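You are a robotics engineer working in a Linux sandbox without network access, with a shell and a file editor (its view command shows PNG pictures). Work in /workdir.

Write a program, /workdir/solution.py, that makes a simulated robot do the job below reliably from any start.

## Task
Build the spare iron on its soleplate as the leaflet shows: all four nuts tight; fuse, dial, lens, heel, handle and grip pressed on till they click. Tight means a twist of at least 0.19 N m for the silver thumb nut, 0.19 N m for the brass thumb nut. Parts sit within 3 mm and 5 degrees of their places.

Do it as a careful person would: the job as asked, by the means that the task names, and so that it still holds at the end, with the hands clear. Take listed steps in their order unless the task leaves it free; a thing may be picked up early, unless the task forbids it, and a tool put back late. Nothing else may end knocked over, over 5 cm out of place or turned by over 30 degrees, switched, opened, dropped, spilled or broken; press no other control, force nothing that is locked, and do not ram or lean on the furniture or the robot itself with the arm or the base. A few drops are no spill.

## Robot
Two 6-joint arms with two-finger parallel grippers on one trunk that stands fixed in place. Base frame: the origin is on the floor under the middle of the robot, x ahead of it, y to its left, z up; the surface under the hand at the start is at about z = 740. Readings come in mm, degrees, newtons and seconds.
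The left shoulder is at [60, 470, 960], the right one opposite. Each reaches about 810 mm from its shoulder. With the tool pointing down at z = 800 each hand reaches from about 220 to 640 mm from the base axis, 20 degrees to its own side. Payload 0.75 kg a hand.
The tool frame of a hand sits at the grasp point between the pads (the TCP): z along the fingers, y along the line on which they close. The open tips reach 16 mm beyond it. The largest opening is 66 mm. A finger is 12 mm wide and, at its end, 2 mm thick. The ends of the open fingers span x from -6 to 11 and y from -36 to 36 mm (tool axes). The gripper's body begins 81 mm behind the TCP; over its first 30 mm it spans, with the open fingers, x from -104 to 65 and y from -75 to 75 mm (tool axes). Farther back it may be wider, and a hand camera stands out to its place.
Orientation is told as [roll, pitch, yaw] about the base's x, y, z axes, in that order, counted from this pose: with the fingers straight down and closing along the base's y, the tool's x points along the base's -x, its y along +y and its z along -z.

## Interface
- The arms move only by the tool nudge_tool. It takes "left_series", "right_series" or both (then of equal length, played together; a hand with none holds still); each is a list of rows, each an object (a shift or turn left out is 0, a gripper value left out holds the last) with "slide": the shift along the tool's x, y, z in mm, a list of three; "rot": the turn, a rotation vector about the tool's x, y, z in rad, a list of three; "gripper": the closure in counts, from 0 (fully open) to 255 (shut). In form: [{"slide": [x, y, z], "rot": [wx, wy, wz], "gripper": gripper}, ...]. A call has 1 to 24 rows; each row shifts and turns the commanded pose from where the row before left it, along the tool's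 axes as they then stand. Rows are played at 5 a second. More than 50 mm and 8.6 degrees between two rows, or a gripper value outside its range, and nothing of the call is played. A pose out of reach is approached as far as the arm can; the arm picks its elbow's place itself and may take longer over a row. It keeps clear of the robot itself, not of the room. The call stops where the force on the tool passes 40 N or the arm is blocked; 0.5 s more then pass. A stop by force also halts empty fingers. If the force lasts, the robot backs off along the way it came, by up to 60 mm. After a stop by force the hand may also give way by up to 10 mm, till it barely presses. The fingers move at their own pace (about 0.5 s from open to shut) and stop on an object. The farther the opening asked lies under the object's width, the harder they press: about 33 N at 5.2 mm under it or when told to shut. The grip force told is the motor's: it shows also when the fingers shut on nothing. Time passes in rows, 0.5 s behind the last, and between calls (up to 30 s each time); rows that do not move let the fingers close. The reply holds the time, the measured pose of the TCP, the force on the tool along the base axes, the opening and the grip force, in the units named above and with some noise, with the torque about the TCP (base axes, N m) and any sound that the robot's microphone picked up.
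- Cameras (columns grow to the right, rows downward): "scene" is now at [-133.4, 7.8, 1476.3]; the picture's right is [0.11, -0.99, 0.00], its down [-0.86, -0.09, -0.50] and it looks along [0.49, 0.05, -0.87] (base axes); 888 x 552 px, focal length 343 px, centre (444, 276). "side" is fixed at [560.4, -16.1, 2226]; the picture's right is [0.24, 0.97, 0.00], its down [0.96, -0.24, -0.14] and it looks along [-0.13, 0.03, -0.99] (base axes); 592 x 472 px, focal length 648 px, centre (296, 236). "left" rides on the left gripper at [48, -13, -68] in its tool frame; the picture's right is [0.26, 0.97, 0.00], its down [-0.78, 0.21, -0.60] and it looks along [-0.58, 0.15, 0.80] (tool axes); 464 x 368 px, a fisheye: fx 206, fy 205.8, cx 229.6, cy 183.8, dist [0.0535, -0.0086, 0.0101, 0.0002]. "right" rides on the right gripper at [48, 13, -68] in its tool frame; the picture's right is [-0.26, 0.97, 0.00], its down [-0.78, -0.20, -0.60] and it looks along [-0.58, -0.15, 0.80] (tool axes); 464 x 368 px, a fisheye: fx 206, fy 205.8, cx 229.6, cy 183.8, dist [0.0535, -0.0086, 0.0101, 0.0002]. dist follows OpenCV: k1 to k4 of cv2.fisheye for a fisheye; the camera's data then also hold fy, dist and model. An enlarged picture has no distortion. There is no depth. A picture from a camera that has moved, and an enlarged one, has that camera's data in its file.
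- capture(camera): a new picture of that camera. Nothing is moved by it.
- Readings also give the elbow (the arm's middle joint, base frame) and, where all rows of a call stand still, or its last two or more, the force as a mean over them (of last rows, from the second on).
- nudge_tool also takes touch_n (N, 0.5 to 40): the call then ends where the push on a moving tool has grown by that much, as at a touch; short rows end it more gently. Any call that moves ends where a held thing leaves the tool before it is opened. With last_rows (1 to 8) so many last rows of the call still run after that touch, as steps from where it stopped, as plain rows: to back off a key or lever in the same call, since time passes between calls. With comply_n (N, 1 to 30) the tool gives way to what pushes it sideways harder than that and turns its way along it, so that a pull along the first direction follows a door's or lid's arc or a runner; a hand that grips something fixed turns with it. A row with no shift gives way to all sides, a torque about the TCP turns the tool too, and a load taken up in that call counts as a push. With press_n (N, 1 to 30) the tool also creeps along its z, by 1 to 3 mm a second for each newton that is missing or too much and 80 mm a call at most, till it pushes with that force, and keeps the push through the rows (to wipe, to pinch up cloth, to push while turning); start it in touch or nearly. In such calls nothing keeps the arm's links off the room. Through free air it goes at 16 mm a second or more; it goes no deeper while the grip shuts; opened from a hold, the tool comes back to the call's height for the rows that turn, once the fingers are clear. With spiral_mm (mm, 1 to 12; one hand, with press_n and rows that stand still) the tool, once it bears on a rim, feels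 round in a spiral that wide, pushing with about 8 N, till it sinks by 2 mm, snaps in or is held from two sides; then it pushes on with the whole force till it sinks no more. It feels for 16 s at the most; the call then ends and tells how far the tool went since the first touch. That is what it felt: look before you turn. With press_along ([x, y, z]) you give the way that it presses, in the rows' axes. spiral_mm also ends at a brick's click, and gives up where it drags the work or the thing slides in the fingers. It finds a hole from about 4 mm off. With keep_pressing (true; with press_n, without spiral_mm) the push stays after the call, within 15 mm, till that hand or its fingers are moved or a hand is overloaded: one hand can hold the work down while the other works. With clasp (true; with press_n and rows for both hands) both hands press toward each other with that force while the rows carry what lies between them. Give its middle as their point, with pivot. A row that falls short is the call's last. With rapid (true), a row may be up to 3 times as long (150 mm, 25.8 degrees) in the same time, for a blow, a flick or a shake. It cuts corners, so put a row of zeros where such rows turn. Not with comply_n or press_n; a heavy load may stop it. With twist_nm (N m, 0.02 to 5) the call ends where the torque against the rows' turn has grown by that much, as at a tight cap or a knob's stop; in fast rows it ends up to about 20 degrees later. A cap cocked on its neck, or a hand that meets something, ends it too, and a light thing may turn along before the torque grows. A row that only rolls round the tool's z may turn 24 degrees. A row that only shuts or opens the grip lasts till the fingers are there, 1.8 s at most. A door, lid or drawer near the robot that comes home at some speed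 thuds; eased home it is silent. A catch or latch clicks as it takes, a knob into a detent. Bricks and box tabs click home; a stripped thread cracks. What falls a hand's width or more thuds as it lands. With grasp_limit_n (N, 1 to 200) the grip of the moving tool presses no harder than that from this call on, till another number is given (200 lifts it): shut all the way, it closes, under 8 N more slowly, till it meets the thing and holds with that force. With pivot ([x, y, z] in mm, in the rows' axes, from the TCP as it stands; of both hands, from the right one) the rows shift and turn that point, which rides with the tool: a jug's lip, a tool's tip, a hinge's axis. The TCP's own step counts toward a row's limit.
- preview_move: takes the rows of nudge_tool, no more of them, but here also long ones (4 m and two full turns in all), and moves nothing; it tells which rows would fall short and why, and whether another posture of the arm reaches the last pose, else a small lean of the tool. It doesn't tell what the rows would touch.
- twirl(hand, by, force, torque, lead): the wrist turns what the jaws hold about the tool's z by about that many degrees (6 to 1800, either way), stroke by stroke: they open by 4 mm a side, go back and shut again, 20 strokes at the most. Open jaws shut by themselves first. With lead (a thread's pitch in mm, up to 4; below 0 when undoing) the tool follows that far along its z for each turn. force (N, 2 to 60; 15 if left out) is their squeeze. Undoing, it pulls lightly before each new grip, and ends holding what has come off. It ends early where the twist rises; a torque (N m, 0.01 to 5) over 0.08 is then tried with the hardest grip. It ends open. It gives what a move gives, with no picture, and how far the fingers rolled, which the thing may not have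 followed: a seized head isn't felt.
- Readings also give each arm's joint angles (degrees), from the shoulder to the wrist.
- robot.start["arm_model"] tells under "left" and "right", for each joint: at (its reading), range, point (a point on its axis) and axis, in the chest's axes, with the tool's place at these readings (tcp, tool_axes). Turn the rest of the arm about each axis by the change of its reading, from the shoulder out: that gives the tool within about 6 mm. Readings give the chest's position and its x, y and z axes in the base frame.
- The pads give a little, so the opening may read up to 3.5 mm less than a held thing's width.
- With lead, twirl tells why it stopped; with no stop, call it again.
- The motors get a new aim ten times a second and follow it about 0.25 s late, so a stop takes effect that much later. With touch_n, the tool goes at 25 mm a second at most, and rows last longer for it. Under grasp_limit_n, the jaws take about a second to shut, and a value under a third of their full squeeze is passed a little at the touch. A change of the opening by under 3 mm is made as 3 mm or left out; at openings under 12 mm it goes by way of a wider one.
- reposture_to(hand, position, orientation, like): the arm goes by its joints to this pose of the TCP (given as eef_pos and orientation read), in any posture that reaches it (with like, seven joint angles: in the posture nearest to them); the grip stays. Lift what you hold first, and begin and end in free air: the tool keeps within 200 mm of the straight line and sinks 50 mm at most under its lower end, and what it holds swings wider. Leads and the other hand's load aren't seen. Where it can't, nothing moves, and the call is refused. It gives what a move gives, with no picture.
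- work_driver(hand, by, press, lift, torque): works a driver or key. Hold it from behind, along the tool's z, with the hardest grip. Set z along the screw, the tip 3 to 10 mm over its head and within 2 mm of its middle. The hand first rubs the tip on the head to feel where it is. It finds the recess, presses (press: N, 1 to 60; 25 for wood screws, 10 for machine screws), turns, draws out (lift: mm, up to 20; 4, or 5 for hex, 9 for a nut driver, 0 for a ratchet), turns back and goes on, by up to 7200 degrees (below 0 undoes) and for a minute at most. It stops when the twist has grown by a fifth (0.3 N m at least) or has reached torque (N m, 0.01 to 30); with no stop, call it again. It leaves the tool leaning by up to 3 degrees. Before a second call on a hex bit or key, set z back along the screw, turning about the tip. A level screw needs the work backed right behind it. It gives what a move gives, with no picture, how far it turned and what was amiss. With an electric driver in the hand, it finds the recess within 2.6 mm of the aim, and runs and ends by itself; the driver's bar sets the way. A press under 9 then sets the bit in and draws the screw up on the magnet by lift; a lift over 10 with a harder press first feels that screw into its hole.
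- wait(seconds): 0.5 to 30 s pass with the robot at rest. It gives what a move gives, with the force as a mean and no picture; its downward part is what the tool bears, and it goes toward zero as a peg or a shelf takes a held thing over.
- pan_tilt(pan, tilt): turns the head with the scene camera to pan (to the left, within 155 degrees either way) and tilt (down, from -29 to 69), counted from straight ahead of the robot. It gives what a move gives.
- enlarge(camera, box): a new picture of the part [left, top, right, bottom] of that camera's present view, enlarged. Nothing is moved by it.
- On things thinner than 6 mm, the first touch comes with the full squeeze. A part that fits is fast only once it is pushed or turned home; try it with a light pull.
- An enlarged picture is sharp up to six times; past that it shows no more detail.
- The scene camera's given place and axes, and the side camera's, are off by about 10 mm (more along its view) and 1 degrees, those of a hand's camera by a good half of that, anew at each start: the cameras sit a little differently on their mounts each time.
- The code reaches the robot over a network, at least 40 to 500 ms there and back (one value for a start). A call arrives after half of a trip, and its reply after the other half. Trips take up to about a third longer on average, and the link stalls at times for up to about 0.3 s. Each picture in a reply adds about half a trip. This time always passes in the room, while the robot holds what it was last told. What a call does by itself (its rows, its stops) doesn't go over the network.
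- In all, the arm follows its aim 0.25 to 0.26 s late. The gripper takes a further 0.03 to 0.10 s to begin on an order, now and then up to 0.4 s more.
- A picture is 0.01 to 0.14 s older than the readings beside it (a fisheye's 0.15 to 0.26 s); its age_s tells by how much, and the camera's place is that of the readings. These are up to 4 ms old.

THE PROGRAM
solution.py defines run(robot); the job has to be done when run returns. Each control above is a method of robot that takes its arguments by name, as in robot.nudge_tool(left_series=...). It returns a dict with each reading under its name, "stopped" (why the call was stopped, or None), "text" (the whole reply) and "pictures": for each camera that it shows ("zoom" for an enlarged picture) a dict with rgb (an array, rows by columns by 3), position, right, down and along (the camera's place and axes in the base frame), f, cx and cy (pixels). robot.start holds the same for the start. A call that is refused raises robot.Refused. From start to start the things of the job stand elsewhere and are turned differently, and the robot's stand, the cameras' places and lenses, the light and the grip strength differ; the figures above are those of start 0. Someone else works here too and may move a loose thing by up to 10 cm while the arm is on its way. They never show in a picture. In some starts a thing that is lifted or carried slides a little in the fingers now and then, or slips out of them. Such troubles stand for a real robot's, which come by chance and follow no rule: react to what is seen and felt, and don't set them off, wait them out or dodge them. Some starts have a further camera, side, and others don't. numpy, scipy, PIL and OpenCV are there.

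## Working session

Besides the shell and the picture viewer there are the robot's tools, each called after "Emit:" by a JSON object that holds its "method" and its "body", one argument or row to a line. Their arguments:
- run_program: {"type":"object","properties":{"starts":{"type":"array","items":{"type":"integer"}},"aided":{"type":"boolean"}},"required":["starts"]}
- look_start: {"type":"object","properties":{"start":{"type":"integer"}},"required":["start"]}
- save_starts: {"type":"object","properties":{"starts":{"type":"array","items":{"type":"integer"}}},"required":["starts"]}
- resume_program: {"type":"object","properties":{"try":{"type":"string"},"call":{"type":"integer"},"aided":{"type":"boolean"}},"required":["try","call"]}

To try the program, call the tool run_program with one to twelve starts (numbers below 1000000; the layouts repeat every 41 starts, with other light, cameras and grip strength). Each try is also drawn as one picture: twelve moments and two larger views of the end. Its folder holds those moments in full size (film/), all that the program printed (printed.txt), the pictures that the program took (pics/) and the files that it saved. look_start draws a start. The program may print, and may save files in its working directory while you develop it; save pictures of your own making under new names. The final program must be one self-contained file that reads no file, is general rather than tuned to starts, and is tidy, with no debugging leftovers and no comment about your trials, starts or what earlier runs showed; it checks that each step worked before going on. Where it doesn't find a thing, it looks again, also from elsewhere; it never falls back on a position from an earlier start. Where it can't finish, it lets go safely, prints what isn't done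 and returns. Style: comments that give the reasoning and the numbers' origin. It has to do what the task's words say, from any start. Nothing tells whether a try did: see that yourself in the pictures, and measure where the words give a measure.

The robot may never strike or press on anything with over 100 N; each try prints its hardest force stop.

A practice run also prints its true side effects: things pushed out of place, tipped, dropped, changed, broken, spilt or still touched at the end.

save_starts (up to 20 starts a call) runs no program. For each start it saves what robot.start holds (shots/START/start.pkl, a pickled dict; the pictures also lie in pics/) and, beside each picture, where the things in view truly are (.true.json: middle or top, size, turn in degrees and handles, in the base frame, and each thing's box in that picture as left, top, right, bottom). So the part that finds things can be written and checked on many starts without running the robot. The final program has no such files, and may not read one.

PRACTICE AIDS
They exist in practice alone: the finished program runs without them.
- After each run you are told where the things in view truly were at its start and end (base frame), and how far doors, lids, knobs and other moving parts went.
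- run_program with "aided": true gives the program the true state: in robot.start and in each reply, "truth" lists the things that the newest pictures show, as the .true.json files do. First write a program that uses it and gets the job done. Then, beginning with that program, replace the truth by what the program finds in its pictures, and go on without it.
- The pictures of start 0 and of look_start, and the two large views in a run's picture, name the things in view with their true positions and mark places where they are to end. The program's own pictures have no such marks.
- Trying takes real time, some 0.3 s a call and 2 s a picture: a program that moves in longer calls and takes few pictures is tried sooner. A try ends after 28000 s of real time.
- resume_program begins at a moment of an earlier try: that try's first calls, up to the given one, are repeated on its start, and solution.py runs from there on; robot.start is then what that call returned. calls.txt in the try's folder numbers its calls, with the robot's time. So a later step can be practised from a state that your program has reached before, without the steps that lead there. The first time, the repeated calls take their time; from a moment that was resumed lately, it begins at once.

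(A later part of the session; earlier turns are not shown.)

```bash
cd /workdir; cat src/80_job.py
```

```text
# ---------------------------------------------------------------------------------------------------------------------
# The job
# ---------------------------------------------------------------------------------------------------------------------

class Step:
    """A step of the leaflet. The part's origin goes to (x, 0, z). It comes in sideways above the height over, and on
    the way down meets its guide (the soleplate, unless a part is named) at the height entry. Then it rests, or is
    screwed down a thread of some pitch, or clicks when pressed at a spot (x, y) of its own."""

    def __init__(self, name, x, z, entry, over=0.0, guide=None, pitch=None, spot=None):
        self.name, self.kind, self.home = name, KINDS[name], shift(x, 0, z)
        self.entry, self.over = entry - z, max(over, entry) - z
        self.guide, self.pitch, self.spot = guide, pitch, spot
        self.drop = 0 if pitch or spot else 4  # a part that only rests may fall the last few mm
        self.part, self.fast, self.done, self.presses = None, not (pitch or spot), False, 0

    def error(self, T):
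        """How far a pose is beside home and above it, and by how many degrees it is turned from it."""
        twins = inv(self.home) @ T @ self.kind.twins
        off = twins[np.trace(twins, axis1=1, axis2=2).argmax()]
        middle = apply(off, self.kind.shape.middle) - self.kind.shape.middle
        turned = angle_between(off[:3, 2], UP) if self.kind.round else np.linalg.norm(vector_of(off))
        return np.hypot(*middle[:2]), middle[2], math.degrees(turned)


def leaflet():
    return [Step("element", 0, SOLE_TOP, STUD_TOP),
            Step("insulator", 0, 29.8, STUD_TOP),
            Step("pressure plate", 0, 33.8, STUD_TOP),
            *(Step("silver nut", x, 41.8, STUD_TOP, pitch=1.25) for x in STUDS),
            Step("terminal block", -82, SOLE_TOP, 35.2, 45),
            Step("thermostat", -10, 41.8, 47.4, 53, "pressure plate"),
            *(Step("spacer", x, 52.8, STUD_TOP) for x in STUDS),
            Step("fuse", -82, 39.8, 45.5, guide="terminal block", spot=(0, 0)),
            Step("skirt", 0, 19.8, SOLE_TOP, STUD_TOP),
            Step("hood", 0, 44.8, 59.2, STUD_TOP),
            *(Step("brass nut", x, 73.8, STUD_TOP, pitch=1.0) for x in STUDS),
            Step("heel", -85.1, 73.8, 82.8, 115, "hood", spot=(6, 0)),
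            Step("lens", 62.3, 73.8, 80.3, guide="hood", spot=(0, 0)),
            Step("dial", -10, 74.8, 82.8, 85, "thermostat", spot=(0, 0)),
            Step("handle", 0, 73.8, 84.8, 87, spot=(-10, 0)),
            Step("grip", 0, 124.0, 129.2, guide="handle", spot=(-23, 0))]


# Where to feel for a hole that was missed: on two rings, within the 1.3 mm that the narrowest chamfer catches.
SEARCH = [r * np.array([math.cos(a), math.sin(a)]) for r, n in ((1.4, 5), (2.8, 9)) for a in np.arange(n) * 2 * math.pi / n]
ROUND = np.array([rot_z(-rad(angle)) for angle in range(0, 360, 5)])  # clockwise, as a nut is done up
NUT_OPENING = 35.0
TWIST = 0.25  # N m: above the 0.19 that is asked for, and below the 0.35 at which a nut turns in the fingers


class Job(Hands):
    def __init__(self, robot):
        super().__init__(robot)
        self.steps = leaflet()

    def build(self):
        # Large parts are looked for first: they are the surest, and the small ones may be mistaken for bits of them.
        self.prepare(sorted((step.kind for step in self.steps), key=lambda kind: (kind.shape.paints[0, 2] < 0.2, -kind.shape.radius)))
        for kind in self.scene.unseen:
            self.look_for(kind)
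        for step in self.steps:
            self.do(step)

    def do(self, step):
        """Works at a step, by whatever its part's state calls for, till a look shows it done."""
        trouble = None
        for _ in range(14):
            try:
                if trouble:
                    self.recover(step, trouble)
                elif step.part is None or not step.part.fitted:
                    self.fetch(step)
                    self.put_on(step)
                elif step.pitch:
                    self.screw(step)
                else:
                    self.press(step)
                trouble = None
                if step.part is not None and step.part.fitted and self.check(step):
                    step.done = True
                    self.scene.ground = Room([(step.part.shape, step.part.T)], self.scene.ground)
                    return
            except Trouble as raised:
                note("TROUBLE", step, raised)
                trouble = raised
        raise Trouble(f"the {step.name} could not be fitted" + (f": {trouble}" if trouble else ""))

    def recover(self, step, trouble):
        """Gets the hand free, and finds the part again if it is lost."""
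        part, arm = step.part, self.active
        if self.holding():
            self.release() if part.fitted else self.put_aside()
            return
        lost = self.held is not None or isinstance(trouble, Missing)
        if self.held is not None:
            part.T, self.held = step.home if part.fitted else arm.tool() @ self.in_hand, None
        if arm is not None and self.scene.room().hand_gap(arm.tool(), OPEN, 4) < 10:
            self.withdraw()
        if lost and part is not None and not part.fitted:
            self.scene.forget(part)
            step.part = None
            self.look_for(step.kind, part.middle())

    def check(self, step):
        """Looks whether the part is at home. What speaks against that is looked at again from another side."""
        part, seen = step.part, False
        placed, part.doubt = part.T, doubt((1.2, 1.2, 5 if step.pitch else 2), 2)
        for swings in ((), (50, 0), (-50, 20)):
            if self.examine_from_about(part, swings) if swings else self.examine(part):
                seen, (beside, above, turned) = True, step.error(part.T)
                note("check", part, beside, above, turned, step.fast)
                if beside < 2.5 and turned < 4 and above < (2 if step.fast else step.entry + 1):
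                    return step.fast
                if step.spot and not step.fast and step.presses < 3 and beside < 4 and turned < 12 and above < step.entry + 1:
                    return False
        part.fitted, step.fast, step.presses = False, not (step.pitch or step.spot), 0
        if not seen:
            part.T = placed
            raise Missing(f"the {part.name} is not on its place")
        return False

    # Putting on ---------------------------------------------------------------------------------------------------

    def fetch(self, step):
        """Takes up a part for the step, in a hold in which it can be put on."""
        for _ in range(10):
            parts = [part for part in self.scene.parts if part.kind is step.kind and not part.fitted]
            if not parts:
                step.part = None
                if not self.look_for(step.kind):
                    raise Trouble(f"the {step.name} is nowhere to be seen")
                continue
            routes = [(plan(part, step.home, self.arms, self.scene.room(part), step.over + 14, step.drop), part) for part in parts]
            route, step.part = min(routes, key=lambda pair: pair[0].cost if pair[0] else np.inf)
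            note("route", step, *((route.cost, route.arm, step.kind.grasps.index(route.grasp), route.target is not None and route.target[:3, 3]) if route else ()))
            if route is None:
                raise Missing(f"no hand can get at the {step.name}")
            if self.pick(step.part, route):
                if route.target is None:
                    return
                if not self.set_down(route.target):
                    self.put_aside()
        raise Trouble(f"the {step.name} can't be got into a hold that fits it")

    def find_home(self, step, views):
        """Where the step's part belongs, by what the views show of the thing that guides it."""
        guide = next((other for other in self.steps if other.name == step.guide), None)
        screens = [self.active.blinds(), *self.scene.screens(guide and guide.part)]
        if guide is None:
            found = fit(views, SOLE, np.eye(4), doubt((0.8, 0.8, 0.4), (0.15, 0.15, 0.3)), screens, (6, 4, 3))
            note("guide", step, found, views, SOLE)
            return found.T @ step.home if found.support > 0.3 else step.home
        found = fit(views, guide.kind.shape, guide.part.T, doubt((0.8, 0.8, 0.4), (0.15, 0.15, 0.7)),
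                    [*screens, (SOLE, np.eye(4))], (6, 4, 3))
        note("guide", step, found, views, guide.kind.shape)
        # The guide is level, whatever the fit says, and of its twins the one that faces like its home counts.
        twins = (found.T if found.support > 0.3 else guide.part.T) @ guide.kind.twins
        T = twins[twins[:, 0, 0].argmax()]
        at = apply(T @ inv(guide.home), step.home[:3, 3])
        return shift(*at[:2], step.home[2, 3]) @ rot_z(0 if step.name == "dial" else math.atan2(T[1, 0], T[0, 0]))

    def put_on(self, step):
        """Brings the held part over its place, lowers it onto its guides, starts or presses it, and lets go."""
        arm, part = self.active, self.held
        twin = self.best_twin(step.home, step.over + 14, step.drop, (45, 90, 135) if step.pitch else ())
        if twin is None:
            raise Trouble(f"the {part.name} is not held so that it can be put on")
        self.go(shift(0, 0, step.over + 14) @ step.home @ twin @ inv(self.in_hand))
        if step.over > step.entry + 20:
            self.check_hold(self.views_of(self.held_points()))
            arm.settle(shift(0, 0, step.over + 8) @ step.home @ twin @ inv(self.in_hand), within=1.5)
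            arm.line(shift(0, 0, step.entry + 10) @ step.home @ twin @ inv(self.in_hand), 40)
        for _ in range(3):
            views = self.views_of(np.vstack([self.held_points(), self.held_points() - 14 * UP]))
            self.check_hold(views)
            goal = self.find_home(step, views) @ twin @ inv(self.in_hand)
            point = apply(self.in_hand @ inv(twin), (0, 0, 0))
            rise = needed_rise(self.scene.room(part), goal, self.grasp.width)
            arm.line(shift(0, 0, step.entry + 7) @ goal, 60)
            arm.settle(shift(0, 0, step.entry + 4) @ goal, point)
            part.fitted = True
            arm.heard("click")
            if self.enter(step, goal, point, rise):
                return self.release()
            part.fitted = False
            arm.line(shift(0, 0, step.entry + 12) @ goal, 60)
        part.studied = False
        raise Trouble(f"the {part.name} does not go on")

    def enter(self, step, goal, point, rise):
        """Lowers the part to the goal, or to so far above it as the fingers must stay. False if it misses its guides."""
        arm = self.active
        if step.name == "brass nut":  # its thread begins at the stud's tip
            height = arm.lower(goal, point, step.entry - 6, 2)
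        else:
            entered = max(step.entry - (2.5 if step.spot else 4), rise + 1)
            height = arm.lower(goal, point, entered - 0.8, 2.5, 7, SEARCH)
            note("entry", step, height, step.entry, arm.offset(goal, point), rise)
            if height > entered + 1:
                return False
            height = arm.lower(goal, point, rise - 0.5, 6 if step.entry > 20 else 3)
        if step.drop and height > rise + 3:
            height = arm.lower(goal, point, rise - 0.5, 3, 7, SEARCH[:5])
        note("seat", step, height, rise, arm.offset(goal, point))
        if step.pitch:
            return self.start_thread(step, shift(0, 0, height) @ goal)
        if step.spot:
            # A push through a hold that is off to one side would tip the part; it is then pressed from above instead.
            held_at = apply(inv(self.in_hand), TIP)
            step.fast = arm.heard("click") or np.hypot(*(held_at[:2] - step.spot)) < 25 and self.push(goal, point)
        return True

    # Clicking -----------------------------------------------------------------------------------------------------

    def push(self, goal, point):
        """Pushes a point of the tool down toward the goal, harder and harder. True if something clicks."""
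        arm = self.active
        for force in (12, 18, 24, 30):  # the task gives 6 to 24 N for such fits
            height = arm.offset(goal, point)[2]
            stopped = arm.step(shift(0, 0, height - 1) @ goal, force, point)
            note("push", "", force, arm.offset(goal, point), arm.force, stopped, "click" in arm.sounds)
            if arm.heard("click"):
                return True
            if stopped or height < -4:
                break
        return False

    def press(self, step):
        """Presses a part that sits on its guides home with the shut fingertips."""
        part, room = step.part, self.scene.room()
        step.presses += 1
        spot = apply(part.T, (*step.spot, 0))
        spot[2] = room.top(spot, 1)
        poses = np.array([pointing(spot + 5 * math.sin(rad(lean)) * UP, rad(heading), rad(lean), rad(roll))
                          for lean in (0, 10, 20, 30, 40, 48) for heading in range(0, 360, 15) for roll in (0, 90, 180, 270)])
        costs = np.array([strain(arm, poses, 30) + 0.3 * (arm is not self.active) for arm in self.arms])
        reached = np.isfinite(costs).any(0)
        costs[:, reached] += np.where(room.hand_gap(shift(0, 0, 3) @ poses[reached], 0) > 0, 0, np.inf)
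        if not np.isfinite(costs.min()):
            raise Trouble(f"no hand can press the {part.name}")
        side, best = np.unravel_index(costs.argmin(), costs.shape)
        self.use(self.arms[side])
        arm = self.active
        self.go(shift(0, 0, 30) @ poses[best], 0)
        self.views_of(part.points())
        arm.line(shift(0, 0, 8) @ poses[best], 60)
        arm.settle(shift(0, 0, 5) @ poses[best])
        arm.heard("click")
        arm.lower(poses[best], end=-step.entry)
        step.fast = arm.heard("click") or self.push(shift(0, 0, -step.error(part.T)[1]) @ poses[best], TIP)
        arm.rise(HOVER)
        arm.grip(OPEN)

    # Screwing -----------------------------------------------------------------------------------------------------

    @staticmethod
    def arcs(arm, poses, room):
        """For each of the tool's poses round a nut, by how many more it can go on: half a turn at the most."""
        q = arm.joints(poses)
        good = joint_room(q) > rad(3)
        good[good] = room.hand_gap(poses[good], NUT_OPENING - 2) > -0.5
        good &= np.roll(good, -1) & (abs(np.roll(q, -1, 0) - q).max(1) < rad(13))
        return np.array([np.argmin(np.append(np.roll(good, -k)[:36], False)) for k in range(len(poses))])

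    def start_thread(self, step, T):
        """Turns the nut as far as the present hold allows. True if it has caught, and stays when pulled lightly."""
        arm = self.active
        poses = step.home @ ROUND @ inv(step.home) @ T
        count = self.arcs(arm, poses, self.scene.room(step.part))[0]
        if count:
            arm.follow(arm.timed(arm.joints(poses[:count + 1]), 150), push=4)
        arm.relax()
        before = arm.tool()
        if step.name == "brass nut":
            arm.step(shift(0, 0, 5) @ before)
            note("pull", step, count * 5, apply(before @ self.in_hand, step.kind.shape.middle), arm.offset(before), arm.force)
            arm.step(shift(0, 0, -1) @ before)
        return True

    def screw(self, step):
        """Does the nut up stroke by stroke, till the twist stops two strokes in a row with the nut seen to be down."""
        nut, room, choices = step.part, self.scene.room(step.part), []
        for arm, grasp in itertools.product(self.arms, step.kind.grasps):
            if grasp.T[0, 2] > -1e-6:  # leaning the other way is the same as half a turn further round
                counts = self.arcs(arm, step.home @ ROUND @ grasp.T, room)
                merit = counts.max() * (1 if arm is self.active else 0.8) - 8 * angle_between(grasp.T[:3, 2], -UP)
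                longest = np.nonzero(counts == counts.max())[0]
                choices.append((merit - 99 * (counts.max() < 3), arm, grasp, longest[len(longest) // 2], counts.max()))
        _, arm, grasp, first, count = max(choices, key=lambda choice: choice[0])
        note("arc", step, arm.side, count * 5, math.degrees(angle_between(grasp.T[:3, 2], -UP)))
        if count < 3:
            raise Trouble(f"no hand has room to turn the {step.name}")
        poses = step.home @ np.roll(ROUND, -first, 0)[:count + 1] @ grasp.T
        height = max(step.error(nut.T)[1], 0)
        self.use(arm)
        self.go(shift(0, 0, height + 35) @ poses[0], NUT_OPENING)
        self.views_of(nut.points())
        arm.line(shift(0, 0, height + 12) @ poses[0])
        arm.lower(poses[0], end=height, stride=4)
        for _ in range(12):
            turns, stops = self.strokes(poses, height, step.pitch)
            nut.T, nut.doubt = shift(0, 0, max(height - turns * step.pitch, 0)) @ step.home, doubt((0.7, 0.7, 2), 1.5)
            if not self.examine(nut):
                break
            sunk, height = height - step.error(nut.T)[1], max(step.error(nut.T)[1], 0)
            note("screwed", step, turns, stops, height, sunk)
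            if stops == 2 or sunk < 0.3 * turns * step.pitch and height > 1:
                step.fast = stops == 2 and height < 1
                break
        self.withdraw()

    def strokes(self, poses, height, pitch):
        """Turns a nut that is so high above its seat by two turns or so, and ends with the fingers open round it.
        Returns the turns made and the number of strokes in a row that the twist has stopped."""
        arm, turns, stops = self.active, 0.0, 0
        while turns < 2 and stops < 2:
            heights = np.maximum(height - pitch * (turns + np.arange(len(poses)) / len(ROUND)), 0)
            path = arm.joints(np.array([shift(0, 0, z) @ T for z, T in zip(heights, poses)]))
            stopped = arm.follow(arm.timed(path, 150, 11), 0, rapid=True, twist_nm=TWIST)
            reached = abs(path - arm.q).max(1).argmin()
            if stopped:
                note("stop", "", stopped[:75], reached * 5, heights[reached], arm.torque[2] * 100, arm.width, arm.heard("crack"))
            if stopped and "torque" not in stopped:
                arm.grip(NUT_OPENING)
                raise Trouble(f"the hand was stopped while turning ({stopped})")
            turns += reached / len(ROUND)
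            stops = (stops + 1 if reached < 12 else 1) if stopped else 0
            back = arm.joints(shift(0, 0, heights[reached]) @ poses[max(reached, 1)::-1])
            arm.follow(arm.timed(back, 150, 13), NUT_OPENING, rapid=True)
        return turns, stops

    # Ending -------------------------------------------------------------------------------------------------------

    def finish(self):
        """Lets go of anything that is still held, and takes the hands clear."""
        if self.holding():
            self.release() if self.held.fitted else self.put_aside()
        self.use(None)


def run(robot):
    job = Job(robot)
    for stage in (job.build, job.finish):
        try:
            stage()
        except (Trouble, robot.Refused) as trouble:
            print("Stopped:", trouble)
    left = [step.name for step in job.steps if not step.done]
    print("Not done: " + ", ".join(left) if left else "The iron is built.")
```

```bash
cd /workdir; cat src/40_arm.py
```

```text
# ---------------------------------------------------------------------------------------------------------------------
# The arms. All poses here are true poses in the bench's axes; joint angles are those that the motors read.
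# ---------------------------------------------------------------------------------------------------------------------

# Links, from robot.start["arm_model"]: the upper arm is cranked, 300 mm along and 60 mm across.
UPPER_ARM, CRANK, FOREARM, HAND = math.hypot(300, 60), math.atan2(60, 300), 300.0, 199.8
DOWN = np.diag([-1.0, 1.0, -1.0])  # the tool's axes at roll, pitch and yaw 0
# Kept inside the real ranges by the friction band, and away from a straight elbow (11) and a straight wrist (0).
JOINT_RANGE = np.radians([[-120, 120], [-80, 64], [32, 155], [-130, 130], [10, 118], [-171, 171]])
STIFFNESS = np.array([150, 500, 400, 150, 115, 30]) * 1e3  # N mm per radian, from pressing on the table


def spin(axis, angles):
    """Rotation matrices about y (1) or z (2) for an array of angles."""
    R = np.zeros((*np.shape(angles), 3, 3))
    i, j = (axis + 1) % 3, (axis + 2) % 3
    R[..., axis, axis] = 1
    R[..., i, i] = R[..., j, j] = np.cos(angles)
    R[..., j, i] = np.sin(angles)
    R[..., i, j] = -R[..., j, i]
    return R


def forward(q):
    """The tool's pose from the shoulder, for one set of joint angles or an array of them."""
    q = np.moveaxis(np.asarray(q), -1, 0)
    waist = spin(2, q[0])
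    forearm = waist @ spin(1, q[1] + q[2])
    T = np.zeros((*q.shape[1:], 4, 4))
    T[..., :3, :3] = forearm @ spin(2, q[3]) @ spin(1, q[4]) @ spin(2, q[5])
    T[..., :3, 3] = UPPER_ARM * (waist @ spin(1, q[1] + CRANK))[..., 2] + FOREARM * forearm[..., 2] + HAND * T[..., :3, 2]
    T[..., 3, 3] = 1
    return T


def inverse(T):
    """The joint angles (elbow up, wrist bent down) for poses from the shoulder. Toward a pose that is beyond
    reach the arm stretches till its elbow is 16 degrees from straight."""
    x, y, z = np.moveaxis(T[..., :3, 3] - HAND * T[..., :3, 2], -1, 0)
    bend = np.arccos(np.clip((x * x + y * y + z * z - UPPER_ARM ** 2 - FOREARM ** 2) / (2 * UPPER_ARM * FOREARM), -1, 0.961))
    waist, elbow = np.arctan2(y, x), bend + CRANK
    shoulder = np.arctan2(np.hypot(x, y), z) - np.arctan2(FOREARM * np.sin(bend), UPPER_ARM + FOREARM * np.cos(bend)) - CRANK
    M = np.swapaxes(spin(2, waist) @ spin(1, shoulder + elbow), -1, -2) @ T[..., :3, :3]
    return np.stack([waist, shoulder, elbow, np.arctan2(M[..., 1, 2], M[..., 0, 2]),
                     np.arccos(np.clip(M[..., 2, 2], -1, 1)), np.arctan2(M[..., 2, 1], -M[..., 2, 0])], -1)


def joint_room(q):
    """How far (radians) the joint nearest to the end of its range is from it; negative beyond it."""
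    return np.minimum(q - JOINT_RANGE[:, 0], JOINT_RANGE[:, 1] - q).min(-1)


def wrist_radius(q):
    return UPPER_ARM * np.sin(q[..., 1] + CRANK) + FOREARM * np.sin(q[..., 1] + q[..., 2])


def eased(length):
    """Fractions of a way that is so many full rows long: it starts within two rows and stops within three."""
    for n in itertools.count(1):
        k = np.arange(n)
        steps = np.minimum(1, np.minimum((k + 1) / 2, (n - k) / 3))
        if steps.sum() >= length:
            return np.cumsum(steps) / steps.sum()


class Trouble(Exception):
    """A step did not go as planned."""


class Missing(Trouble):
    """A part is not where it was thought to be."""


class Arm:
    """One arm with its hand camera.

    The readings are some degrees off the true pose. A Kalman filter learns why from every picture of the bench. Its
    state is the offset of each joint, the part of that which changes with posture, the sag of three joints, and small
    errors in the places of the shoulder and of the tool.
    """
    OFFSETS, LOCAL, SAG, SHOULDER, TOOL = slice(0, 6), slice(6, 12), slice(12, 15), slice(15, 21), slice(21, 27)
    LOCAL_SPREAD = np.radians([0.08, 0.1, 0.1, 0.2, 0.2, 0.2])

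    def __init__(self, robot, side):
        self.robot, self.side = robot, side
        self.way = 1 if side == "left" else -1
        self.shoulder = shift(60, 470 * self.way, 960)
        self.base = shift(0, 0, -TABLE_Z)  # the robot's base in the bench's axes, once the bench is found
        self.state = np.zeros(27)
        self.covariance = np.diag(np.square([*np.radians([1, 1.3, 1.3, 2.3, 2, 2.3]), *self.LOCAL_SPREAD,
                                             *np.radians([0.7, 0.7, 0.7]), 16, 16, 2, *np.radians([0.15, 0.15, 1]),
                                             0.5, 0.5, 0.5, *np.radians([0.3, 0.3, 0.3])]))
        self.read(robot.start)
        self.aim, self.last_seen = self.q.copy(), self.q.copy()
        self.moving = np.ones(6)  # the way each joint was last driven
        self.adrift = False  # whether the robot has changed the commanded pose by itself
        self.sounds = ""
        self.told_mount = self.mount = self.wide = self.bench = None

    # Where the tool is --------------------------------------------------------------------------------------------

    def read(self, reply):
        told = pose(Rotation.from_euler("xyz", reply[self.side + "_orientation"], degrees=True).as_matrix() @ DOWN,
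                    reply[self.side + "_eef_pos"])
        self.q = inverse(inv(self.shoulder) @ told)
        self.width = reply[self.side + "_width"]
        self.force = self.base[:3, :3] @ reply[self.side + "_force"]
        self.torque = self.base[:3, :3] @ reply[self.side + "_torque"]
        self.reply = reply

    def heard(self, word):
        """Whether a sound has been told of since the last time of asking."""
        sounds, self.sounds = self.sounds, ""
        return word in sounds

    def nearness(self, q):
        """How much of the posture's own error, as last seen, still holds at q."""
        return np.exp(-np.linalg.norm((q - self.last_seen) * [1, 1, 1, 0.5, 0.5, 0.3], axis=-1, keepdims=True) / 0.35)

    def joint_errors(self, q, state):
        errors = state[self.OFFSETS] + self.nearness(q) * state[self.LOCAL]
        pitch = q[..., 1] + q[..., 2]
        errors[..., [1, 2, 4]] += state[self.SAG] * np.stack([wrist_radius(q) / 500 - 1, np.sin(pitch) - 1,
                                                              np.sin(pitch + q[..., 4])], -1)
        return errors

    def tool(self, q=None, state=None):
        q, state = self.q if q is None else q, self.state if state is None else state
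        return (from_six(state[self.SHOULDER]) @ self.base @ self.shoulder @ forward(q + self.joint_errors(q, state))
                @ from_six(state[self.TOOL]))

    def joints(self, T):
        """The joint angles that put the tool at T (one pose or an array of them)."""
        true = inverse(inv(from_six(self.state[self.SHOULDER]) @ self.base @ self.shoulder) @ T
                       @ inv(from_six(self.state[self.TOOL])))
        return true - self.joint_errors(true - self.joint_errors(true, self.state), self.state)

    def sensitivity(self, point):
        """How the hand's true pose (shift at a point, turn) changes with each number of the filter's state."""
        back = inv(self.tool())
        moves = [shift(-point) @ self.tool(state=self.state + 1e-5 * e) @ back @ shift(point) for e in np.eye(27)]
        return np.array([six(move) for move in moves]).T / 1e-5

    def uncertainty(self, point):
        """The covariance of the hand's true pose, about a point."""
        keep = np.ones(27)
        keep[self.LOCAL] = near = self.nearness(self.q)[0]
        self.state, self.last_seen = self.state * keep, self.q.copy()
        self.covariance = self.covariance * np.outer(keep, keep)
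        self.covariance[self.LOCAL, self.LOCAL] += np.diag(self.LOCAL_SPREAD ** 2) * max(1 - near ** 2, 0.01)
        J = self.sensitivity(point)
        return J @ self.covariance @ J.T

    def learn(self, found):
        """Takes in a fit of the bench. It seemed displaced by as much as the hand truly is the other way."""
        J = self.sensitivity(self.bench.middle)
        prior = np.linalg.inv(J @ self.covariance @ J.T)
        gain = self.covariance @ J.T @ prior
        self.state = self.state - gain @ found.step
        self.covariance = self.covariance - gain @ (np.linalg.inv(prior) - np.linalg.inv(prior + found.information)) @ gain.T

    # Looking ------------------------------------------------------------------------------------------------------

    def find_mount(self):
        """Finds where the camera truly sits (up to 17 mm from where it is said to) from the open fingers in its pictures.
        Black fingers need a pale background, so the picture from the start is used too."""
        self.read(self.robot.wait(seconds=0.5))
        views = [View(reply["pictures"][self.side]) for reply in (self.robot.start, self.robot.capture(camera=self.side))]
        self.wide = views[1]
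        self.told_mount = views[0].T = views[1].T = inv(self.shoulder @ forward(self.q)) @ self.wide.T
        found = max((locate(views, fingers(self.width), shift(guess), doubt(4, 0.5), tries=1, enough=1, count=500)
                     for guess in itertools.product((-10, 0, 10), repeat=3)), key=lambda candidate: candidate.support)
        self.mount = inv(found.T) @ self.told_mount
        return found.support > 0.4

    def take(self, picture):
        """A view from a picture of this hand's camera, whose told place also gives the newest joint angles."""
        view = View(picture, self.wide.gains)
        self.q = inverse(inv(self.shoulder) @ view.T @ inv(self.told_mount))
        view.q, view.T = self.q, self.tool() @ self.mount
        return view

    def look(self):
        return self.take(self.robot.capture(camera=self.side)["pictures"][self.side])

    def zoom(self, points, margin=10):
        """An enlarged view of points, at 5.5 pixels to the mm at most: finer than that, knurls hide the outlines."""
        self.wide.T = self.tool() @ self.mount
        p = np.clip(self.wide.project(points), 0, self.wide.size)
        least = self.wide.size[0] * self.wide.f[0] / 5.5 / np.linalg.norm(np.mean(points, 0) - self.wide.T[:3, 3])
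        side = float(np.clip(max(np.ptp(p, axis=0).max() + 2 * margin, least), 78, 300))
        low = np.clip((p.min(0) + p.max(0) - side) / 2, 0, self.wide.size - side)
        reply = self.robot.enlarge(camera=self.side, box=[int(b) for b in (*low, *(low + side))])
        return self.take(reply["pictures"]["zoom"])

    def blinds(self):
        """The fingers, as a screen for this hand's pictures."""
        return fingers(self.width), self.tool()

    def sight_bench(self, views, screens, tries=6):
        """Fits the bench to the views and, if they bear it out, corrects the filter and the views' poses by it."""
        covariance = self.uncertainty(self.bench.middle)
        for view in views:
            view.T = self.tool(view.q) @ self.mount
        found = locate(views, self.bench, np.eye(4), covariance, [self.blinds(), *screens], tries, count=500)
        good = found.support > 0.42 and found.count > 60 and found.surprise < 40
        if good:
            self.learn(found)
            for view in views:
                view.T = self.tool(view.q) @ self.mount
        return good

    # Moving -------------------------------------------------------------------------------------------------------

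    @staticmethod
    def lag(q, moving=0):
        """How far the command must lead each joint: gravity's sag, and friction the way the joint is moving.
        Both grow at the shoulder with the arm's reach. Measured by moving each joint to and fro."""
        reach = wrist_radius(q)
        sag = np.radians([0, -0.2 - 0.0025 * reach, -0.35, 0, -0.05, 0])
        return sag + moving * np.radians([0.14, 0.42 + 0.0014 * reach, 0.35, 0.17, 0.25, 0.17])

    def give(self, q, point, force):
        """How far the command must lead the joints for the tool to push at a point with a force."""
        reached = apply(self.tool(q), point)
        J = np.array([apply(self.tool(q + 1e-5 * e), point) - reached for e in np.eye(6)]) / 1e-5
        return J @ force / STIFFNESS

    def play(self, aims, opening=None, **options):
        """Commands the joint angles, a set per row. Returns why the robot stopped, or None."""
        rows, here, longest = [], forward(self.aim), 3 if options.get("rapid") else 1
        for there in forward(np.array(aims)):
            move = inv(here) @ there
            pieces = math.ceil(max(np.linalg.norm(move[:3, 3]) / 49, np.linalg.norm(vector_of(move)) / rad(8.5), 1e-9) / longest)
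            stages = [blend(here, there, k / pieces) for k in range(pieces + 1)]
            for step in (six(inv(a) @ b) for a, b in zip(stages, stages[1:])):
                rows.append({"slide": step[:3].round(4).tolist(), "rot": step[3:].round(7).tolist()})
            here = there
        if opening is not None:
            rows[0]["gripper"] = int(round(255 * (1 - min(opening, OPEN) / OPEN)))
        self.aim = np.array(aims[-1])
        for first in range(0, len(rows), 24):
            self.read(self.robot.nudge_tool(**{self.side + "_series": rows[first:first + 24]}, **options))
            self.sounds += self.reply["text"]
            if self.reply["stopped"]:
                stopped, self.aim = self.reply["stopped"], self.q.copy()
                self.regain_command()
                if "left the tool" in stopped:
                    raise Missing("the part slipped out of the fingers")
                return stopped
        return None

    def place_by_joints(self, aim, **like):
        """An absolute move, after which the commanded pose is known exactly. The rows only ever shift it."""
        T = self.shoulder @ forward(aim)
        angles = Rotation.from_matrix(T[:3, :3] @ DOWN).as_euler("xyz", degrees=True)
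        self.read(self.robot.reposture_to(hand=self.side, position=T[:3, 3].tolist(), orientation=angles.tolist(), **like))
        self.aim, self.adrift = aim, False

    def start_up(self):
        """Parks beside the robot, out of the head camera's view of the bench."""
        self.parked = inverse(inv(self.shoulder) @ pose(DOWN, (230, 520 * self.way, 1050)))
        self.place_by_joints(self.parked)

    def regain_command(self):
        """A stop leaves the commanded pose some mm from the reading. A move to where the tool is sets it anew."""
        try:
            self.place_by_joints(self.q + self.lag(self.q), like=self.reply[self.side + "_joint angles"])
        except self.robot.Refused:
            self.adrift = True

    def follow(self, path, opening=None, push=0, **options):
        """Follows a path of joint angles, leading them by their lag. A new opening is made before the move."""
        if joint_room(np.array(path)).min() < rad(-5):
            raise Trouble("a move would leave the arm's reach")
        aims, previous = [] if opening is None else [self.aim], self.q
        for q in path:
            self.moving = np.where(abs(q - previous) > rad(0.004), np.sign(q - previous), self.moving)
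            aims.append(q + self.lag(q, self.moving) + (self.give(q, TIP, -push * UP) if push else 0))
            previous = q
        return self.play(aims, opening, **options)

    def timed(self, waypoints, speed, pace=7.3):
        """Rows along waypoints in joint space, at a speed in mm a second and a pace in degrees a row."""
        waypoints = np.array(waypoints)
        poses = forward(waypoints)
        turns = Rotation.from_matrix(np.swapaxes(poses[:-1, :3, :3], 1, 2) @ poses[1:, :3, :3]).magnitude()
        lengths = np.maximum(np.linalg.norm(np.diff(poses[:, :3, 3], axis=0), axis=1) / (speed / 5),
                             np.maximum(turns, abs(np.diff(waypoints, axis=0)).max(1) * 0.7) / rad(pace))
        along = np.concatenate([[0], np.cumsum(lengths + 1e-9)])
        return np.column_stack([np.interp(eased(along[-1]) * along[-1], along, joint) for joint in waypoints.T])

    def line(self, T, speed=100, **options):
        """Goes straight to a pose."""
        here = self.tool()
        return self.follow(self.timed(self.joints(np.array([blend(here, T, t) for t in np.linspace(0, 1, 9)])), speed), **options)

    def rise(self, height, speed=80):
        return self.line(shift(0, 0, height) @ self.tool(), speed)

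    def step(self, T, push=0.0, point=TIP):
        """One row toward a pose close by, pushing down at a point of the tool with so many newtons."""
        q = self.joints(T)
        q = q + (self.give(q, point, -push * UP) if push else 0)
        self.moving = np.clip((q - self.q) / rad(0.06), -1, 1)
        return self.play([q + self.lag(q, self.moving)])

    def offset(self, T, point=TIP):
        """How far a point of the tool is from where it would be at pose T."""
        return apply(self.tool(), point) - apply(T, point)

    def settle(self, T, point=TIP, within=0.7, rounds=4):
        """Trims the pose sideways. Each small move lands within about 0.8 mm, so it may take a few."""
        for _ in range(rounds):
            off = self.offset(T, point)
            if np.hypot(*off[:2]) < within and abs(off[2]) < 2.5:
                break
            self.step(T)

    def lower(self, T, point=TIP, end=0.0, stride=3.0, push=0.0, search=()):
        """Lets the tool down in strides till it is at the height end above pose T, and returns the height reached.

        Friction in the joints drowns the force reading, so a touch shows only as strides that make no headway. The
        tool then pushes, and slides to each of the sideways shifts in search, till it sinks again or all are tried.
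        """
        lowest = height = self.offset(T, point)[2]
        stalls, side = 0, np.zeros(2)
        while height > end + 0.8 and stalls < 2 + (len(search) + 1 if push else 0):
            if stalls < 2:
                stopped = self.step(shift(*side, max(lowest - stride, end) - 1.5 * stalls) @ T)
            else:
                side = side if stalls == 2 else search[stalls - 3]
                stopped = self.step(shift(*side, min(height, lowest + 1) - 1) @ T, push, point)
            height = self.offset(T, point)[2]
            if stopped:
                break
            stalls = 0 if height < lowest - (0.6 if stalls < 2 else 1.5) else stalls + 1
            lowest = min(lowest, height) if stalls < 3 else lowest
        return height

    def relax(self):
        """Commands the pose that the tool has, so that it neither pushes nor creeps."""
        self.play([self.q + self.lag(self.q)])

    def grip(self, opening, **options):
        """Opens or shuts the fingers with the arm relaxed."""
        return self.play([self.q + self.lag(self.q)] * 2, opening, **options)


def pointing(at, heading, lean, roll=0.0):
    """A tool pose whose fingertips are at a point, leaning toward a heading. At roll 0 the camera is underneath."""
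    return shift(at) @ rot_z(heading) @ rot_y(-lean) @ pose(DOWN) @ rot_z(roll) @ shift(-TIP)


# ---------------------------------------------------------------------------------------------------------------------
# The head camera
# ---------------------------------------------------------------------------------------------------------------------

def top_view(view, xs, ys, z):
    """The colours that a view shows on a level grid (rows along y), and where it shows any."""
    X, Y = np.meshgrid(xs, ys)
    p = view.project(np.dstack([X, Y, np.full_like(X, z)]))
    return view.colours(p), view.inside(p, 1)


class Head:
    def __init__(self, robot):
        self.robot = robot
        self.wide = self.base = None

    def find_bench(self):
        """Finds the bench, and so the robot's base in the bench's axes. Other head angles are tried if need be."""
        for pan, tilt in ((0, 50), (0, 42), (12, 52), (-12, 52), (0, 60)):
            self.robot.pan_tilt(pan=pan, tilt=tilt)
            view = self.wide = View(self.robot.capture(camera="scene")["pictures"]["scene"])
            guess = self.rough_bench(view)
            found = locate([view], BENCH, guess, doubt(12, (1, 1, 2.5)), tries=6, enough=0.6, count=600)
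            if found.support > 0.4 and found.count > 300:
                # The table is level and its height known; the rest of the fit's pose is the camera's error.
                level = shift(*found.T[:2, 3], TABLE_Z) @ rot_z(math.atan2(found.T[1, 0], found.T[0, 0]))
                view.T, self.base = inv(found.T) @ view.T, inv(level)
                return
        raise Trouble("the jig and its boards are not in sight")

    @staticmethod
    def rough_bench(view, cell=6):
        """Slides and turns the pattern of two wooden boards with the slate jig between them over the table."""
        xs, ys = np.arange(-300, 1300, cell, float), np.arange(-900, 900, cell, float)
        colours, seen = top_view(view, xs, ys, TABLE_Z + BOARD_TOP)
        picture = ((likeness(colours, np.array(WOOD)) - likeness(colours, np.array(SLATE))) * seen).astype(np.float32)
        half = 85
        X, Y = np.meshgrid(*[np.arange(-half, half + 1) * cell] * 2)
        best = (-np.inf,)
        for yaw in np.radians(np.arange(-180, 180, 3)):
            x, y = X * math.cos(yaw) + Y * math.sin(yaw), Y * math.cos(yaw) - X * math.sin(yaw)
            beyond = np.maximum(abs(abs(x) - 305) - 150, abs(y + 20) - 165)  # distance outside the nearer board
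            pattern = (beyond < 0) * 1.0 - (beyond > 0) * (beyond < 30) - (abs(x) < 128) * (abs(y) < 80) * 1.5
            scores = cv2.matchTemplate(picture, pattern.astype(np.float32), cv2.TM_CCORR)
            row, column = np.unravel_index(scores.argmax(), scores.shape)
            best = max(best, (scores[row, column], xs[column + half], ys[row + half], yaw))
        return shift(best[1], best[2], TABLE_Z) @ rot_z(best[3])

    def enlarge(self, middle, width):
        """An enlarged view, so many pixels of the wide one across, about one of its pixels."""
        size = np.minimum(self.wide.size * width / self.wide.size[0], self.wide.size)
        low = np.clip(middle - size / 2, 0, self.wide.size - size)
        reply = self.robot.enlarge(camera="scene", box=[int(b) for b in (*low, *(low + size))])
        view = View(reply["pictures"]["zoom"], self.wide.gains)
        view.T = self.wide.T
        return view

    def zoom(self, points, margin=8):
        p = self.wide.project(points)
        extent = (np.ptp(p, axis=0) + 2 * margin) / self.wide.size
        return self.enlarge((p.min(0) + p.max(0)) / 2, self.wide.size[0] * max(*extent, 1 / 6))
```

```bash
cd /workdir; cat src/50_room.py; cat dev/dry.py dev/why.py dev/note.py dev/common.py dev/e13.py
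```

```text
# ---------------------------------------------------------------------------------------------------------------------
# Keeping clear of things
# ---------------------------------------------------------------------------------------------------------------------

def near_and_far(shape):
    """A finger's points: close-set near its tip, sparse behind."""
    near, far = shape.cloud(2.0), shape.cloud(7.0)
    return near[near[:, 2] > -10], far[far[:, 2] <= -10]


FINGER_POINTS = [near_and_far(shape) for shape in FINGERS]
# The rail, the camera, the housing opposite it, the motor and the wrist, from the task's figures and from pictures.
BODY_POINTS = np.vstack([shape.cloud(14.0) for shape in (
    box(-19, 19, -75, 75, -99, -72), box(35, 66, -28, 28, -92, -58), box(-104, -45, -23, 23, -135, -83),
    box(-45, 35, -30, 30, -140, -95), box(-38, 38, -35, 35, -235, -140))])


class Room:
    """A map of how high things stand on the table, in cells of 1 mm."""
    LOW, SIZE = np.array([-720, -330]), np.array([1440, 820])

    def __init__(self, items, ground=None):
        if ground is None:
            self.heights = np.full(self.SIZE, -1, np.float32)  # no place to put things, beyond the table's edges
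            (left, right), (front, back) = self.cells(np.reshape(TABLE, (2, 2)).T)
            self.heights[left:right, front:back] = 0
        else:
            self.heights = ground.heights.copy()
        for shape, T in items:
            points = apply(T, shape.cloud(1.5 if shape.radius < 150 else 4.0))
            cells = np.array(self.cells(points))
            low, high = cells.min(1), cells.max(1) + 1
            layer = np.full(high - low + 8, -1, np.float32)
            np.maximum.at(layer, tuple(cells - low[:, None] + 4), points[:, 2])
            layer = cv2.morphologyEx(layer, cv2.MORPH_CLOSE, np.ones((3, 3) if shape.radius < 150 else (7, 7), np.uint8))
            area = self.heights[low[0]:high[0], low[1]:high[1]]
            np.maximum(area, layer[4:-4, 4:-4], out=area)
        self.grown, self.shrunk = {}, {}

    def cells(self, points):
        return tuple(np.clip(np.rint(points[..., k] - self.LOW[k]).astype(np.intp), 0, self.SIZE[k] - 1) for k in (0, 1))

    def top(self, points, margin):
        """The greatest height within so many mm of each point."""
        if margin not in self.grown:
            form = cv2.MORPH_ELLIPSE if margin < 7 else cv2.MORPH_RECT
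            self.grown[margin] = cv2.dilate(self.heights, cv2.getStructuringElement(form, (2 * margin + 1,) * 2))
        return self.grown[margin][self.cells(points)]

    def bottom(self, points, margin):
        """The least height within so many mm of each point."""
        if margin not in self.shrunk:
            self.shrunk[margin] = cv2.erode(self.heights, np.ones((2 * margin + 1,) * 2, np.uint8))
        return self.shrunk[margin][self.cells(points)]

    def is_flat(self, points, margin):
        return self.top(points, margin).max() - self.bottom(points, margin).min() < 0.5

    def gap(self, poses, points, margin):
        """For each pose, how far the lowest of the points stays above whatever is within the margin of it."""
        W = np.swapaxes(poses[..., :3, :3].astype(np.float32) @ points.T.astype(np.float32), -1, -2) + poses[..., None, :3, 3]
        return (W[..., 2] - self.top(W, margin)).min(-1)

    def hand_gap(self, poses, width, margin=2):
        """The same for the hand. Parts behind the fingertips are less well known and get more room."""
        gaps = [self.gap(poses, BODY_POINTS, max(margin, 8)) - 5]
        for (near, far), way in zip(FINGER_POINTS, (1, -1)):
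            out = np.array([0, way * width / 2, 0])
            gaps += [self.gap(poses, near + out, margin), self.gap(poses, far + out, max(margin, 3)) - 2]
        return np.min(gaps, 0)


def raised(arm, q, level):
    """The joint angles with the fingertips lifted to a level by the shoulder, an arc that is always within reach."""
    q = q.copy()
    for _ in range(3):
        rise = max(level - apply(arm.tool(q), TIP)[2], 0) / max(wrist_radius(q), 250)
        q[[1, 4]] += -rise, rise * math.cos(q[3])
        q = np.clip(q, *JOINT_RANGE.T)
    return q


def travel(arm, goal, room, load=None, opening=None, speed=230):
    """Goes by the joints to the goal's angles, as low as is safe. load holds a carried thing's points (tool's axes)."""
    best = (-np.inf,)
    for level in (0, 80, 110, 140, 180, 230, 290):
        waypoints = [arm.q, raised(arm, arm.q, level), raised(arm, goal, level), goal]
        poses = arm.tool(arm.timed(waypoints, 60))
        gaps = room.hand_gap(poses, arm.width if opening is None else opening, 8)
        if load is not None:
            gaps = np.minimum(gaps, room.gap(poses, load, 8))
        # Near its ends the way may come as close to things as the ends themselves do.
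        tips = poses[:, :3, 3]
        wanted = np.minimum.reduce([gaps[end] + 0.4 * np.linalg.norm(tips - tips[end], axis=1) for end in (0, -1)]).clip(max=25)
        spare = (gaps - wanted).min()
        if spare > best[0] + 1:
            best = spare, waypoints
        if spare > -1:
            break
    stopped = arm.follow(arm.timed(best[1], speed), opening)
    if stopped:
        raise Trouble(f"the arm was stopped on its way ({stopped})")
    if arm.adrift or abs(arm.q - goal).max() > rad(1.8):
        arm.regain_command()
        arm.follow(arm.timed([arm.q, goal], 60))


def stances(arm, point, distance, leans=(0, 15, 30, 42), above=rad(12)):
    """Tool poses from which the camera sees a point at a distance, just past the fingertips, and their joint angles."""
    sight = apply(arm.mount @ rot_x(above), (0, 0, distance))
    poses = np.array([pointing((0, 0, 0), rad(heading), rad(lean), rad(roll)) for lean in leans
                      for heading in range(0, 360, 15) for roll in ((0, 90, 180, 270) if lean else (0,))])
    poses[:, :3, 3] = point - poses[:, :3, :3] @ sight
    q = arm.joints(poses)
    within = joint_room(q) > 0
    return poses[within], q[within]
# kinematic dry run: perfect perception, no contacts
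exec(open('/workdir/dev/dv.py').read())
import traceback
VERB=os.environ.get('V')
OUT=[]
def note(tag,who,*a):
    if a and isinstance(a[0],Fit): return
    l='t%.0f %s %s %s'%(R.clock,tag,getattr(who,'name',who),' '.join(('%.1f'%x if isinstance(x,(float,np.floating)) else str(np.round(x)) if isinstance(x,np.ndarray) else str(x)) for x in a))
    OUT.append((tag,who,a,l))
    if VERB: print(l)
class Fake:
    class Refused(Exception): pass
    def __init__(s):
        s.start=pickle.load(open('/workdir/shots/0/start.pkl','rb')); s.clock=0; s.r=dict(s.start); s.calls=0; s.low=1
    def reply(s,a,stopped=None):
        q=a.aim-Arm.lag(a.aim,a.moving); T=a.shoulder@forward(q)
        s.r[a.side+'_eef_pos']=T[:3,3]; s.r[a.side+'_orientation']=Rotation.from_matrix(T[:3,:3]@DOWN).as_euler('xyz',degrees=True)
        s.r['stopped']=stopped; s.r['text']='click'; s.calls+=1; return dict(s.r)
    def nudge_tool(s,**k):
        side='left' if 'left_series' in k else 'right'; a=J.arms[side=='right']; rows=k[side+'_series']; s.clock+=len(rows)*.2+.8
        if 'gripper' in rows[0]:
            g=rows[0]['gripper']; s.r[side+'_width']=66*(1-g/255) if g<255 else s.width; s.clock+=.5
        return s.reply(a)
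    def reposture_to(s,hand,**k):
        s.clock+=1.5; return s.reply(J.arms[hand=='right'])
_pl=Arm.place_by_joints
def pl(self,aim,**k): self.aim=aim; _pl(self,aim,**k)
Arm.place_by_joints=pl
Arm.zoom=lambda s,*a:None
_follow=Arm.follow
class DJ(Job):
    def views_of(s,*a): R.clock+=2; return []
    def examine(s,part): R.clock+=2; return True
    def check_hold(s,*a,**k): s.held.T=s.active.tool()@s.in_hand
    def find_home(s,step,views): return step.home
    def look_for(s,*a): raise SystemError('look_for')
    def pick(s,part,route): R.width=route.grasp.width; return Job.pick(s,part,route)
    def release(s):
        p=s.held; Job.release(s)
        if p.fitted: p.T=shift(0,0,7 if s.step.pitch else 0)@s.step.home
    def strokes(s,poses,height,pitch):
        t,_=Job.strokes(s,poses,height,pitch); return t,2*(height-t*pitch<0)
    def go(s,goal,opening=None):
        arm=s.active; load=None if s.held is None else apply(s.in_hand,s.held.shape.cloud(5.0)); room=s.scene.room(s.held)
        def fol(path,*a,**k):
            P=arm.tool(np.array([blendq for i in range(len(path)-1) for blendq in np.linspace(path[i],path[i+1],4)])) if len(path)>1 else arm.tool(np.array(path))
            g=room.hand_gap(P,arm.width if opening is None else opening,2).min(); gl=99 if load is None else room.gap(P,load,2).min()
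            if min(g,gl)<2: note('CLOSE',getattr(s,'step',''),float(g),float(gl))
            return _follow(arm,path,*a,**k)
        arm.follow=fol
        try: Job.go(s,goal,opening)
        finally: del arm.follow
def setup(s):
    global R,J
    R=Fake(); J=DJ(R); parts,boards,leaf,base=pickle.load(open('/workdir/dev/sv_%s.pkl'%s,'rb'))
    sc=Scene.__new__(Scene); sc.boards=boards; sc.leaflet=leaf; sc.forgotten=[]
    sc.ground=Room([(JIG+SOLE,np.eye(4)),*zip(BOARDS+RACKS,boards*2)]); sc.fixed=Room([(TRAYS,np.eye(4)),(LEAFLET,leaf),*zip(PEGS,boards)],sc.ground)
    sc.parts=[Part(KINDS[n],T,sc.ground,np.array([0,-600,700])) for n,T in parts]; J.scene=sc
    for a in J.arms: a.start_up(); a.base=base; a.mount=camtool(a.side)
    return J
if __name__=='__main__':
  for s in sys.argv[1:]:
    J=setup(s); t0=time.time(); res=[]
    for st in J.steps:
        OUT.clear(); J.step=st
        try: J.do(st)
        except (Trouble,SystemError) as e:
            res.append('%s FAIL(%s)'%(st.name,[l for t,w,a,l in OUT if t=='TROUBLE'][:1])); J.held=None
            p=st.part or [p for p in J.scene.forgotten if p.kind is st.kind][0]; st.part=p; p.T=st.home; p.fitted=True
            if p not in J.scene.parts: J.scene.parts.append(p)
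            continue
        n=sum(t=='width' for t,w,a,l in OUT); cost=[a[0] for t,w,a,l in OUT if t=='route' and a]
        x=['x%d'%n]*(n>1)+['c%.1f'%cost[-1]]*int(cost[-1]>2.2)+['%s%d/%.0f'%(a[0][0],a[1],a[2]) for t,w,a,l in OUT if t=='arc']+[l.split(None,1)[1][:70] for t,w,a,l in OUT if t in('TROUBLE','CLOSE')][:2]
        if x: res.append(st.name[:6]+' '+' '.join(x))
    print(s,'jig',inv(J.arms[0].base)[:2,3].round(),'%.0fs %d calls cpu %.0f:'%(R.clock,R.calls,time.time()-t0),'; '.join(res),flush=True)
# plans only: for each layout and step, say whether there's a route, and why not
src=open('/workdir/dev/dry.py').read().split("if __name__")[0]; exec(src)
for s in sys.argv[1:]:
    J=setup(s); res=[]
    for st in J.steps:
        parts=[p for p in J.scene.parts if p.kind is st.kind and not p.fitted]; t0=time.time()
        b=Station(st.kind,st.home,J.arms,st.over+14); m0=np.isfinite(b.costs).any(2).sum(); b.check(J.scene.room(*parts),st.drop); m1=np.isfinite(b.costs).any(2).sum()
        rs=[(plan(p,J.arms,J.scene.room(p),b),p) for p in parts]; t0=time.time()-t0
        r,p=min(rs,key=lambda x:x[0].cost if x[0] else 1e9); room=J.scene.room(p)
        if r is None:
            a=Station(p.kind,p.T,J.arms,HOVER); n0=np.isfinite(a.costs).any(2).sum(); a.check(room); n1=np.isfinite(a.costs).any(2).sum()
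            d=min(np.hypot(*(p.middle()-apply(x.base,x.shoulder[:3,3]))[:2]) for x in J.arms)
            res.append('NO %s at %s d%.0f up %s start %d/%d goal %d/%d'%(p.name,p.middle().round(),d,p.T[2,:3].round(1),n1,n0,m1,m0))
        elif r.cost>float(os.environ.get('C',7)) and p.name!='heel' or r.cost>11 or skew_between(r.skew,np.eye(4))>1 or t0>6: res.append('%s c%.1f s%.0f %.0fs'%(p.name[:6],r.cost,skew_between(r.skew,np.eye(4)),t0))
        p.T=st.home; p.fitted=True; J.scene.ground=Room([(p.shape,p.T)],J.scene.ground)
    if res: print(s,'; '.join(res),flush=True)
NOTE={'n':0,'job':None,'f':open('notes.txt','w') if 'start' in os.getcwd() else None}
def overlay(view,items,screens):
    k=200/np.percentile(view.rgb.max(2),97); img=np.clip(view.rgb*max(k,1),0,255).astype(np.uint8)
    for sh,T in items:
        E=Edges(view,sh,T,screens,500)
        for q in np.round(E.p).astype(int): img[q[1],q[0]]=(255,0,255)
    return img
def note(tag,who,*a):
    job=NOTE['job']; arm=job.active
    head='#%d t%.0f %s %s %s'%(job.robot.n,arm.reply['clock'] if arm else 0,arm.side[0] if arm else '-',tag,getattr(who,'name',who))
    if a and isinstance(a[0],Fit):
        f,views=a[0],a[1]; shape=a[2] if len(a)>2 else who.shape; NOTE['n']+=1
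        txt='[%d] sup %.2f n%d step %s %s'%(NOTE['n'],f.support,f.count,f.step[:3].round(1),np.degrees(f.step[3:]).round(1))
        img=overlay(views[0],[(shape,f.T)],[arm.blinds()] if arm else [])
        cv2.putText(img,'%d %s'%(NOTE['n'],tag),(4,14),0,.5,(255,0,0),1)
        os.makedirs('fits',exist_ok=True); cv2.imwrite('fits/%03d.jpg'%NOTE['n'],img[...,::-1],[1,92])
    else: txt=' '.join(('%.1f'%x if isinstance(x,(float,np.floating)) else str(np.round(x,1)) if isinstance(x,np.ndarray) else str(x)) for x in a)
    NOTE['f'].write(head+' '+txt+'\n'); NOTE['f'].flush()
import os,pickle,time
np.set_printoptions(suppress=True,precision=2,linewidth=200)
START=int(os.getcwd().split('start')[-1]) if 'start' in os.getcwd() else -1
LOG=[]
def keep(tag,v,**k):
    ok,buf=cv2.imencode('.png',v.rgb)
    LOG.append(dict(tag=tag,png=buf,T=v.T.copy(),f=v.f,centre=v.centre,dist=v.dist,gains=v.gains,q=getattr(v,'q',None),**k))
def save():
    pickle.dump(LOG,open('log.pkl','wb'))
class Spy:
    def __init__(s,robot):
        s.r=robot; s.start=robot.start; s.Refused=robot.Refused; s.f=open('spy.txt','w'); s.n=0; s.truth={}; s.note(robot.start)
    def note(s,r):
        t=r.get('truth')
        if t:
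            for x in (t if isinstance(t,list) else t.get('things',[])): s.truth[(x['name'],tuple(x['centre']))]=x
    def __getattr__(s,name):
        def call(**k):
            r=getattr(s.r,name)(**k); s.n+=1; s.note(r)
            s.f.write('#%d %s %s\n'%(s.n,name,{a:(len(b) if a.endswith('series') else b) for a,b in k.items()}))
            if name not in('capture','enlarge'): s.f.write('   '+' | '.join(l for l in r['text'].splitlines() if not l.startswith(('chest','head pan')) and not any(w in l for w in('_elbow','_orientation','_eef_pos')))[:900]+'\n')
            s.f.flush(); return r
        return call
import resource
ORDER=[('skirt',1),('grip',1),('heel',1),('element',1),('pressure plate',1),('insulator',1),('handle',1),('hood',1),('thermostat',1),('fuse',1),('lens',1),('brass nut',2),('dial',1),('terminal block',1),('silver nut',2),('spacer',2)]
def run(robot):
    robot=Spy(robot)
    try:
        arms=[Arm(robot,s) for s in('left','right')]
        for a in arms: a.start_up()
        class H(Head):
            def enlarge(s,m,w):
                if not LOG: keep('scene',s.wide,base=s.base)
                v=Head.enlarge(s,m,w); keep('tile',v); return v
        time.sleep(0)
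        head=H(robot); head.find_bench()
        sc=Scene.__new__(Scene); sc.head=head
        sc.overview(*Scene.WHOLE)
        LOG.append(dict(tag='truth',things=list(robot.truth.values())))
        print([(a.find_mount(),int(np.linalg.norm((a.mount-a.told_mount)[:3,3]))) for a in arms])
    finally: save()
```

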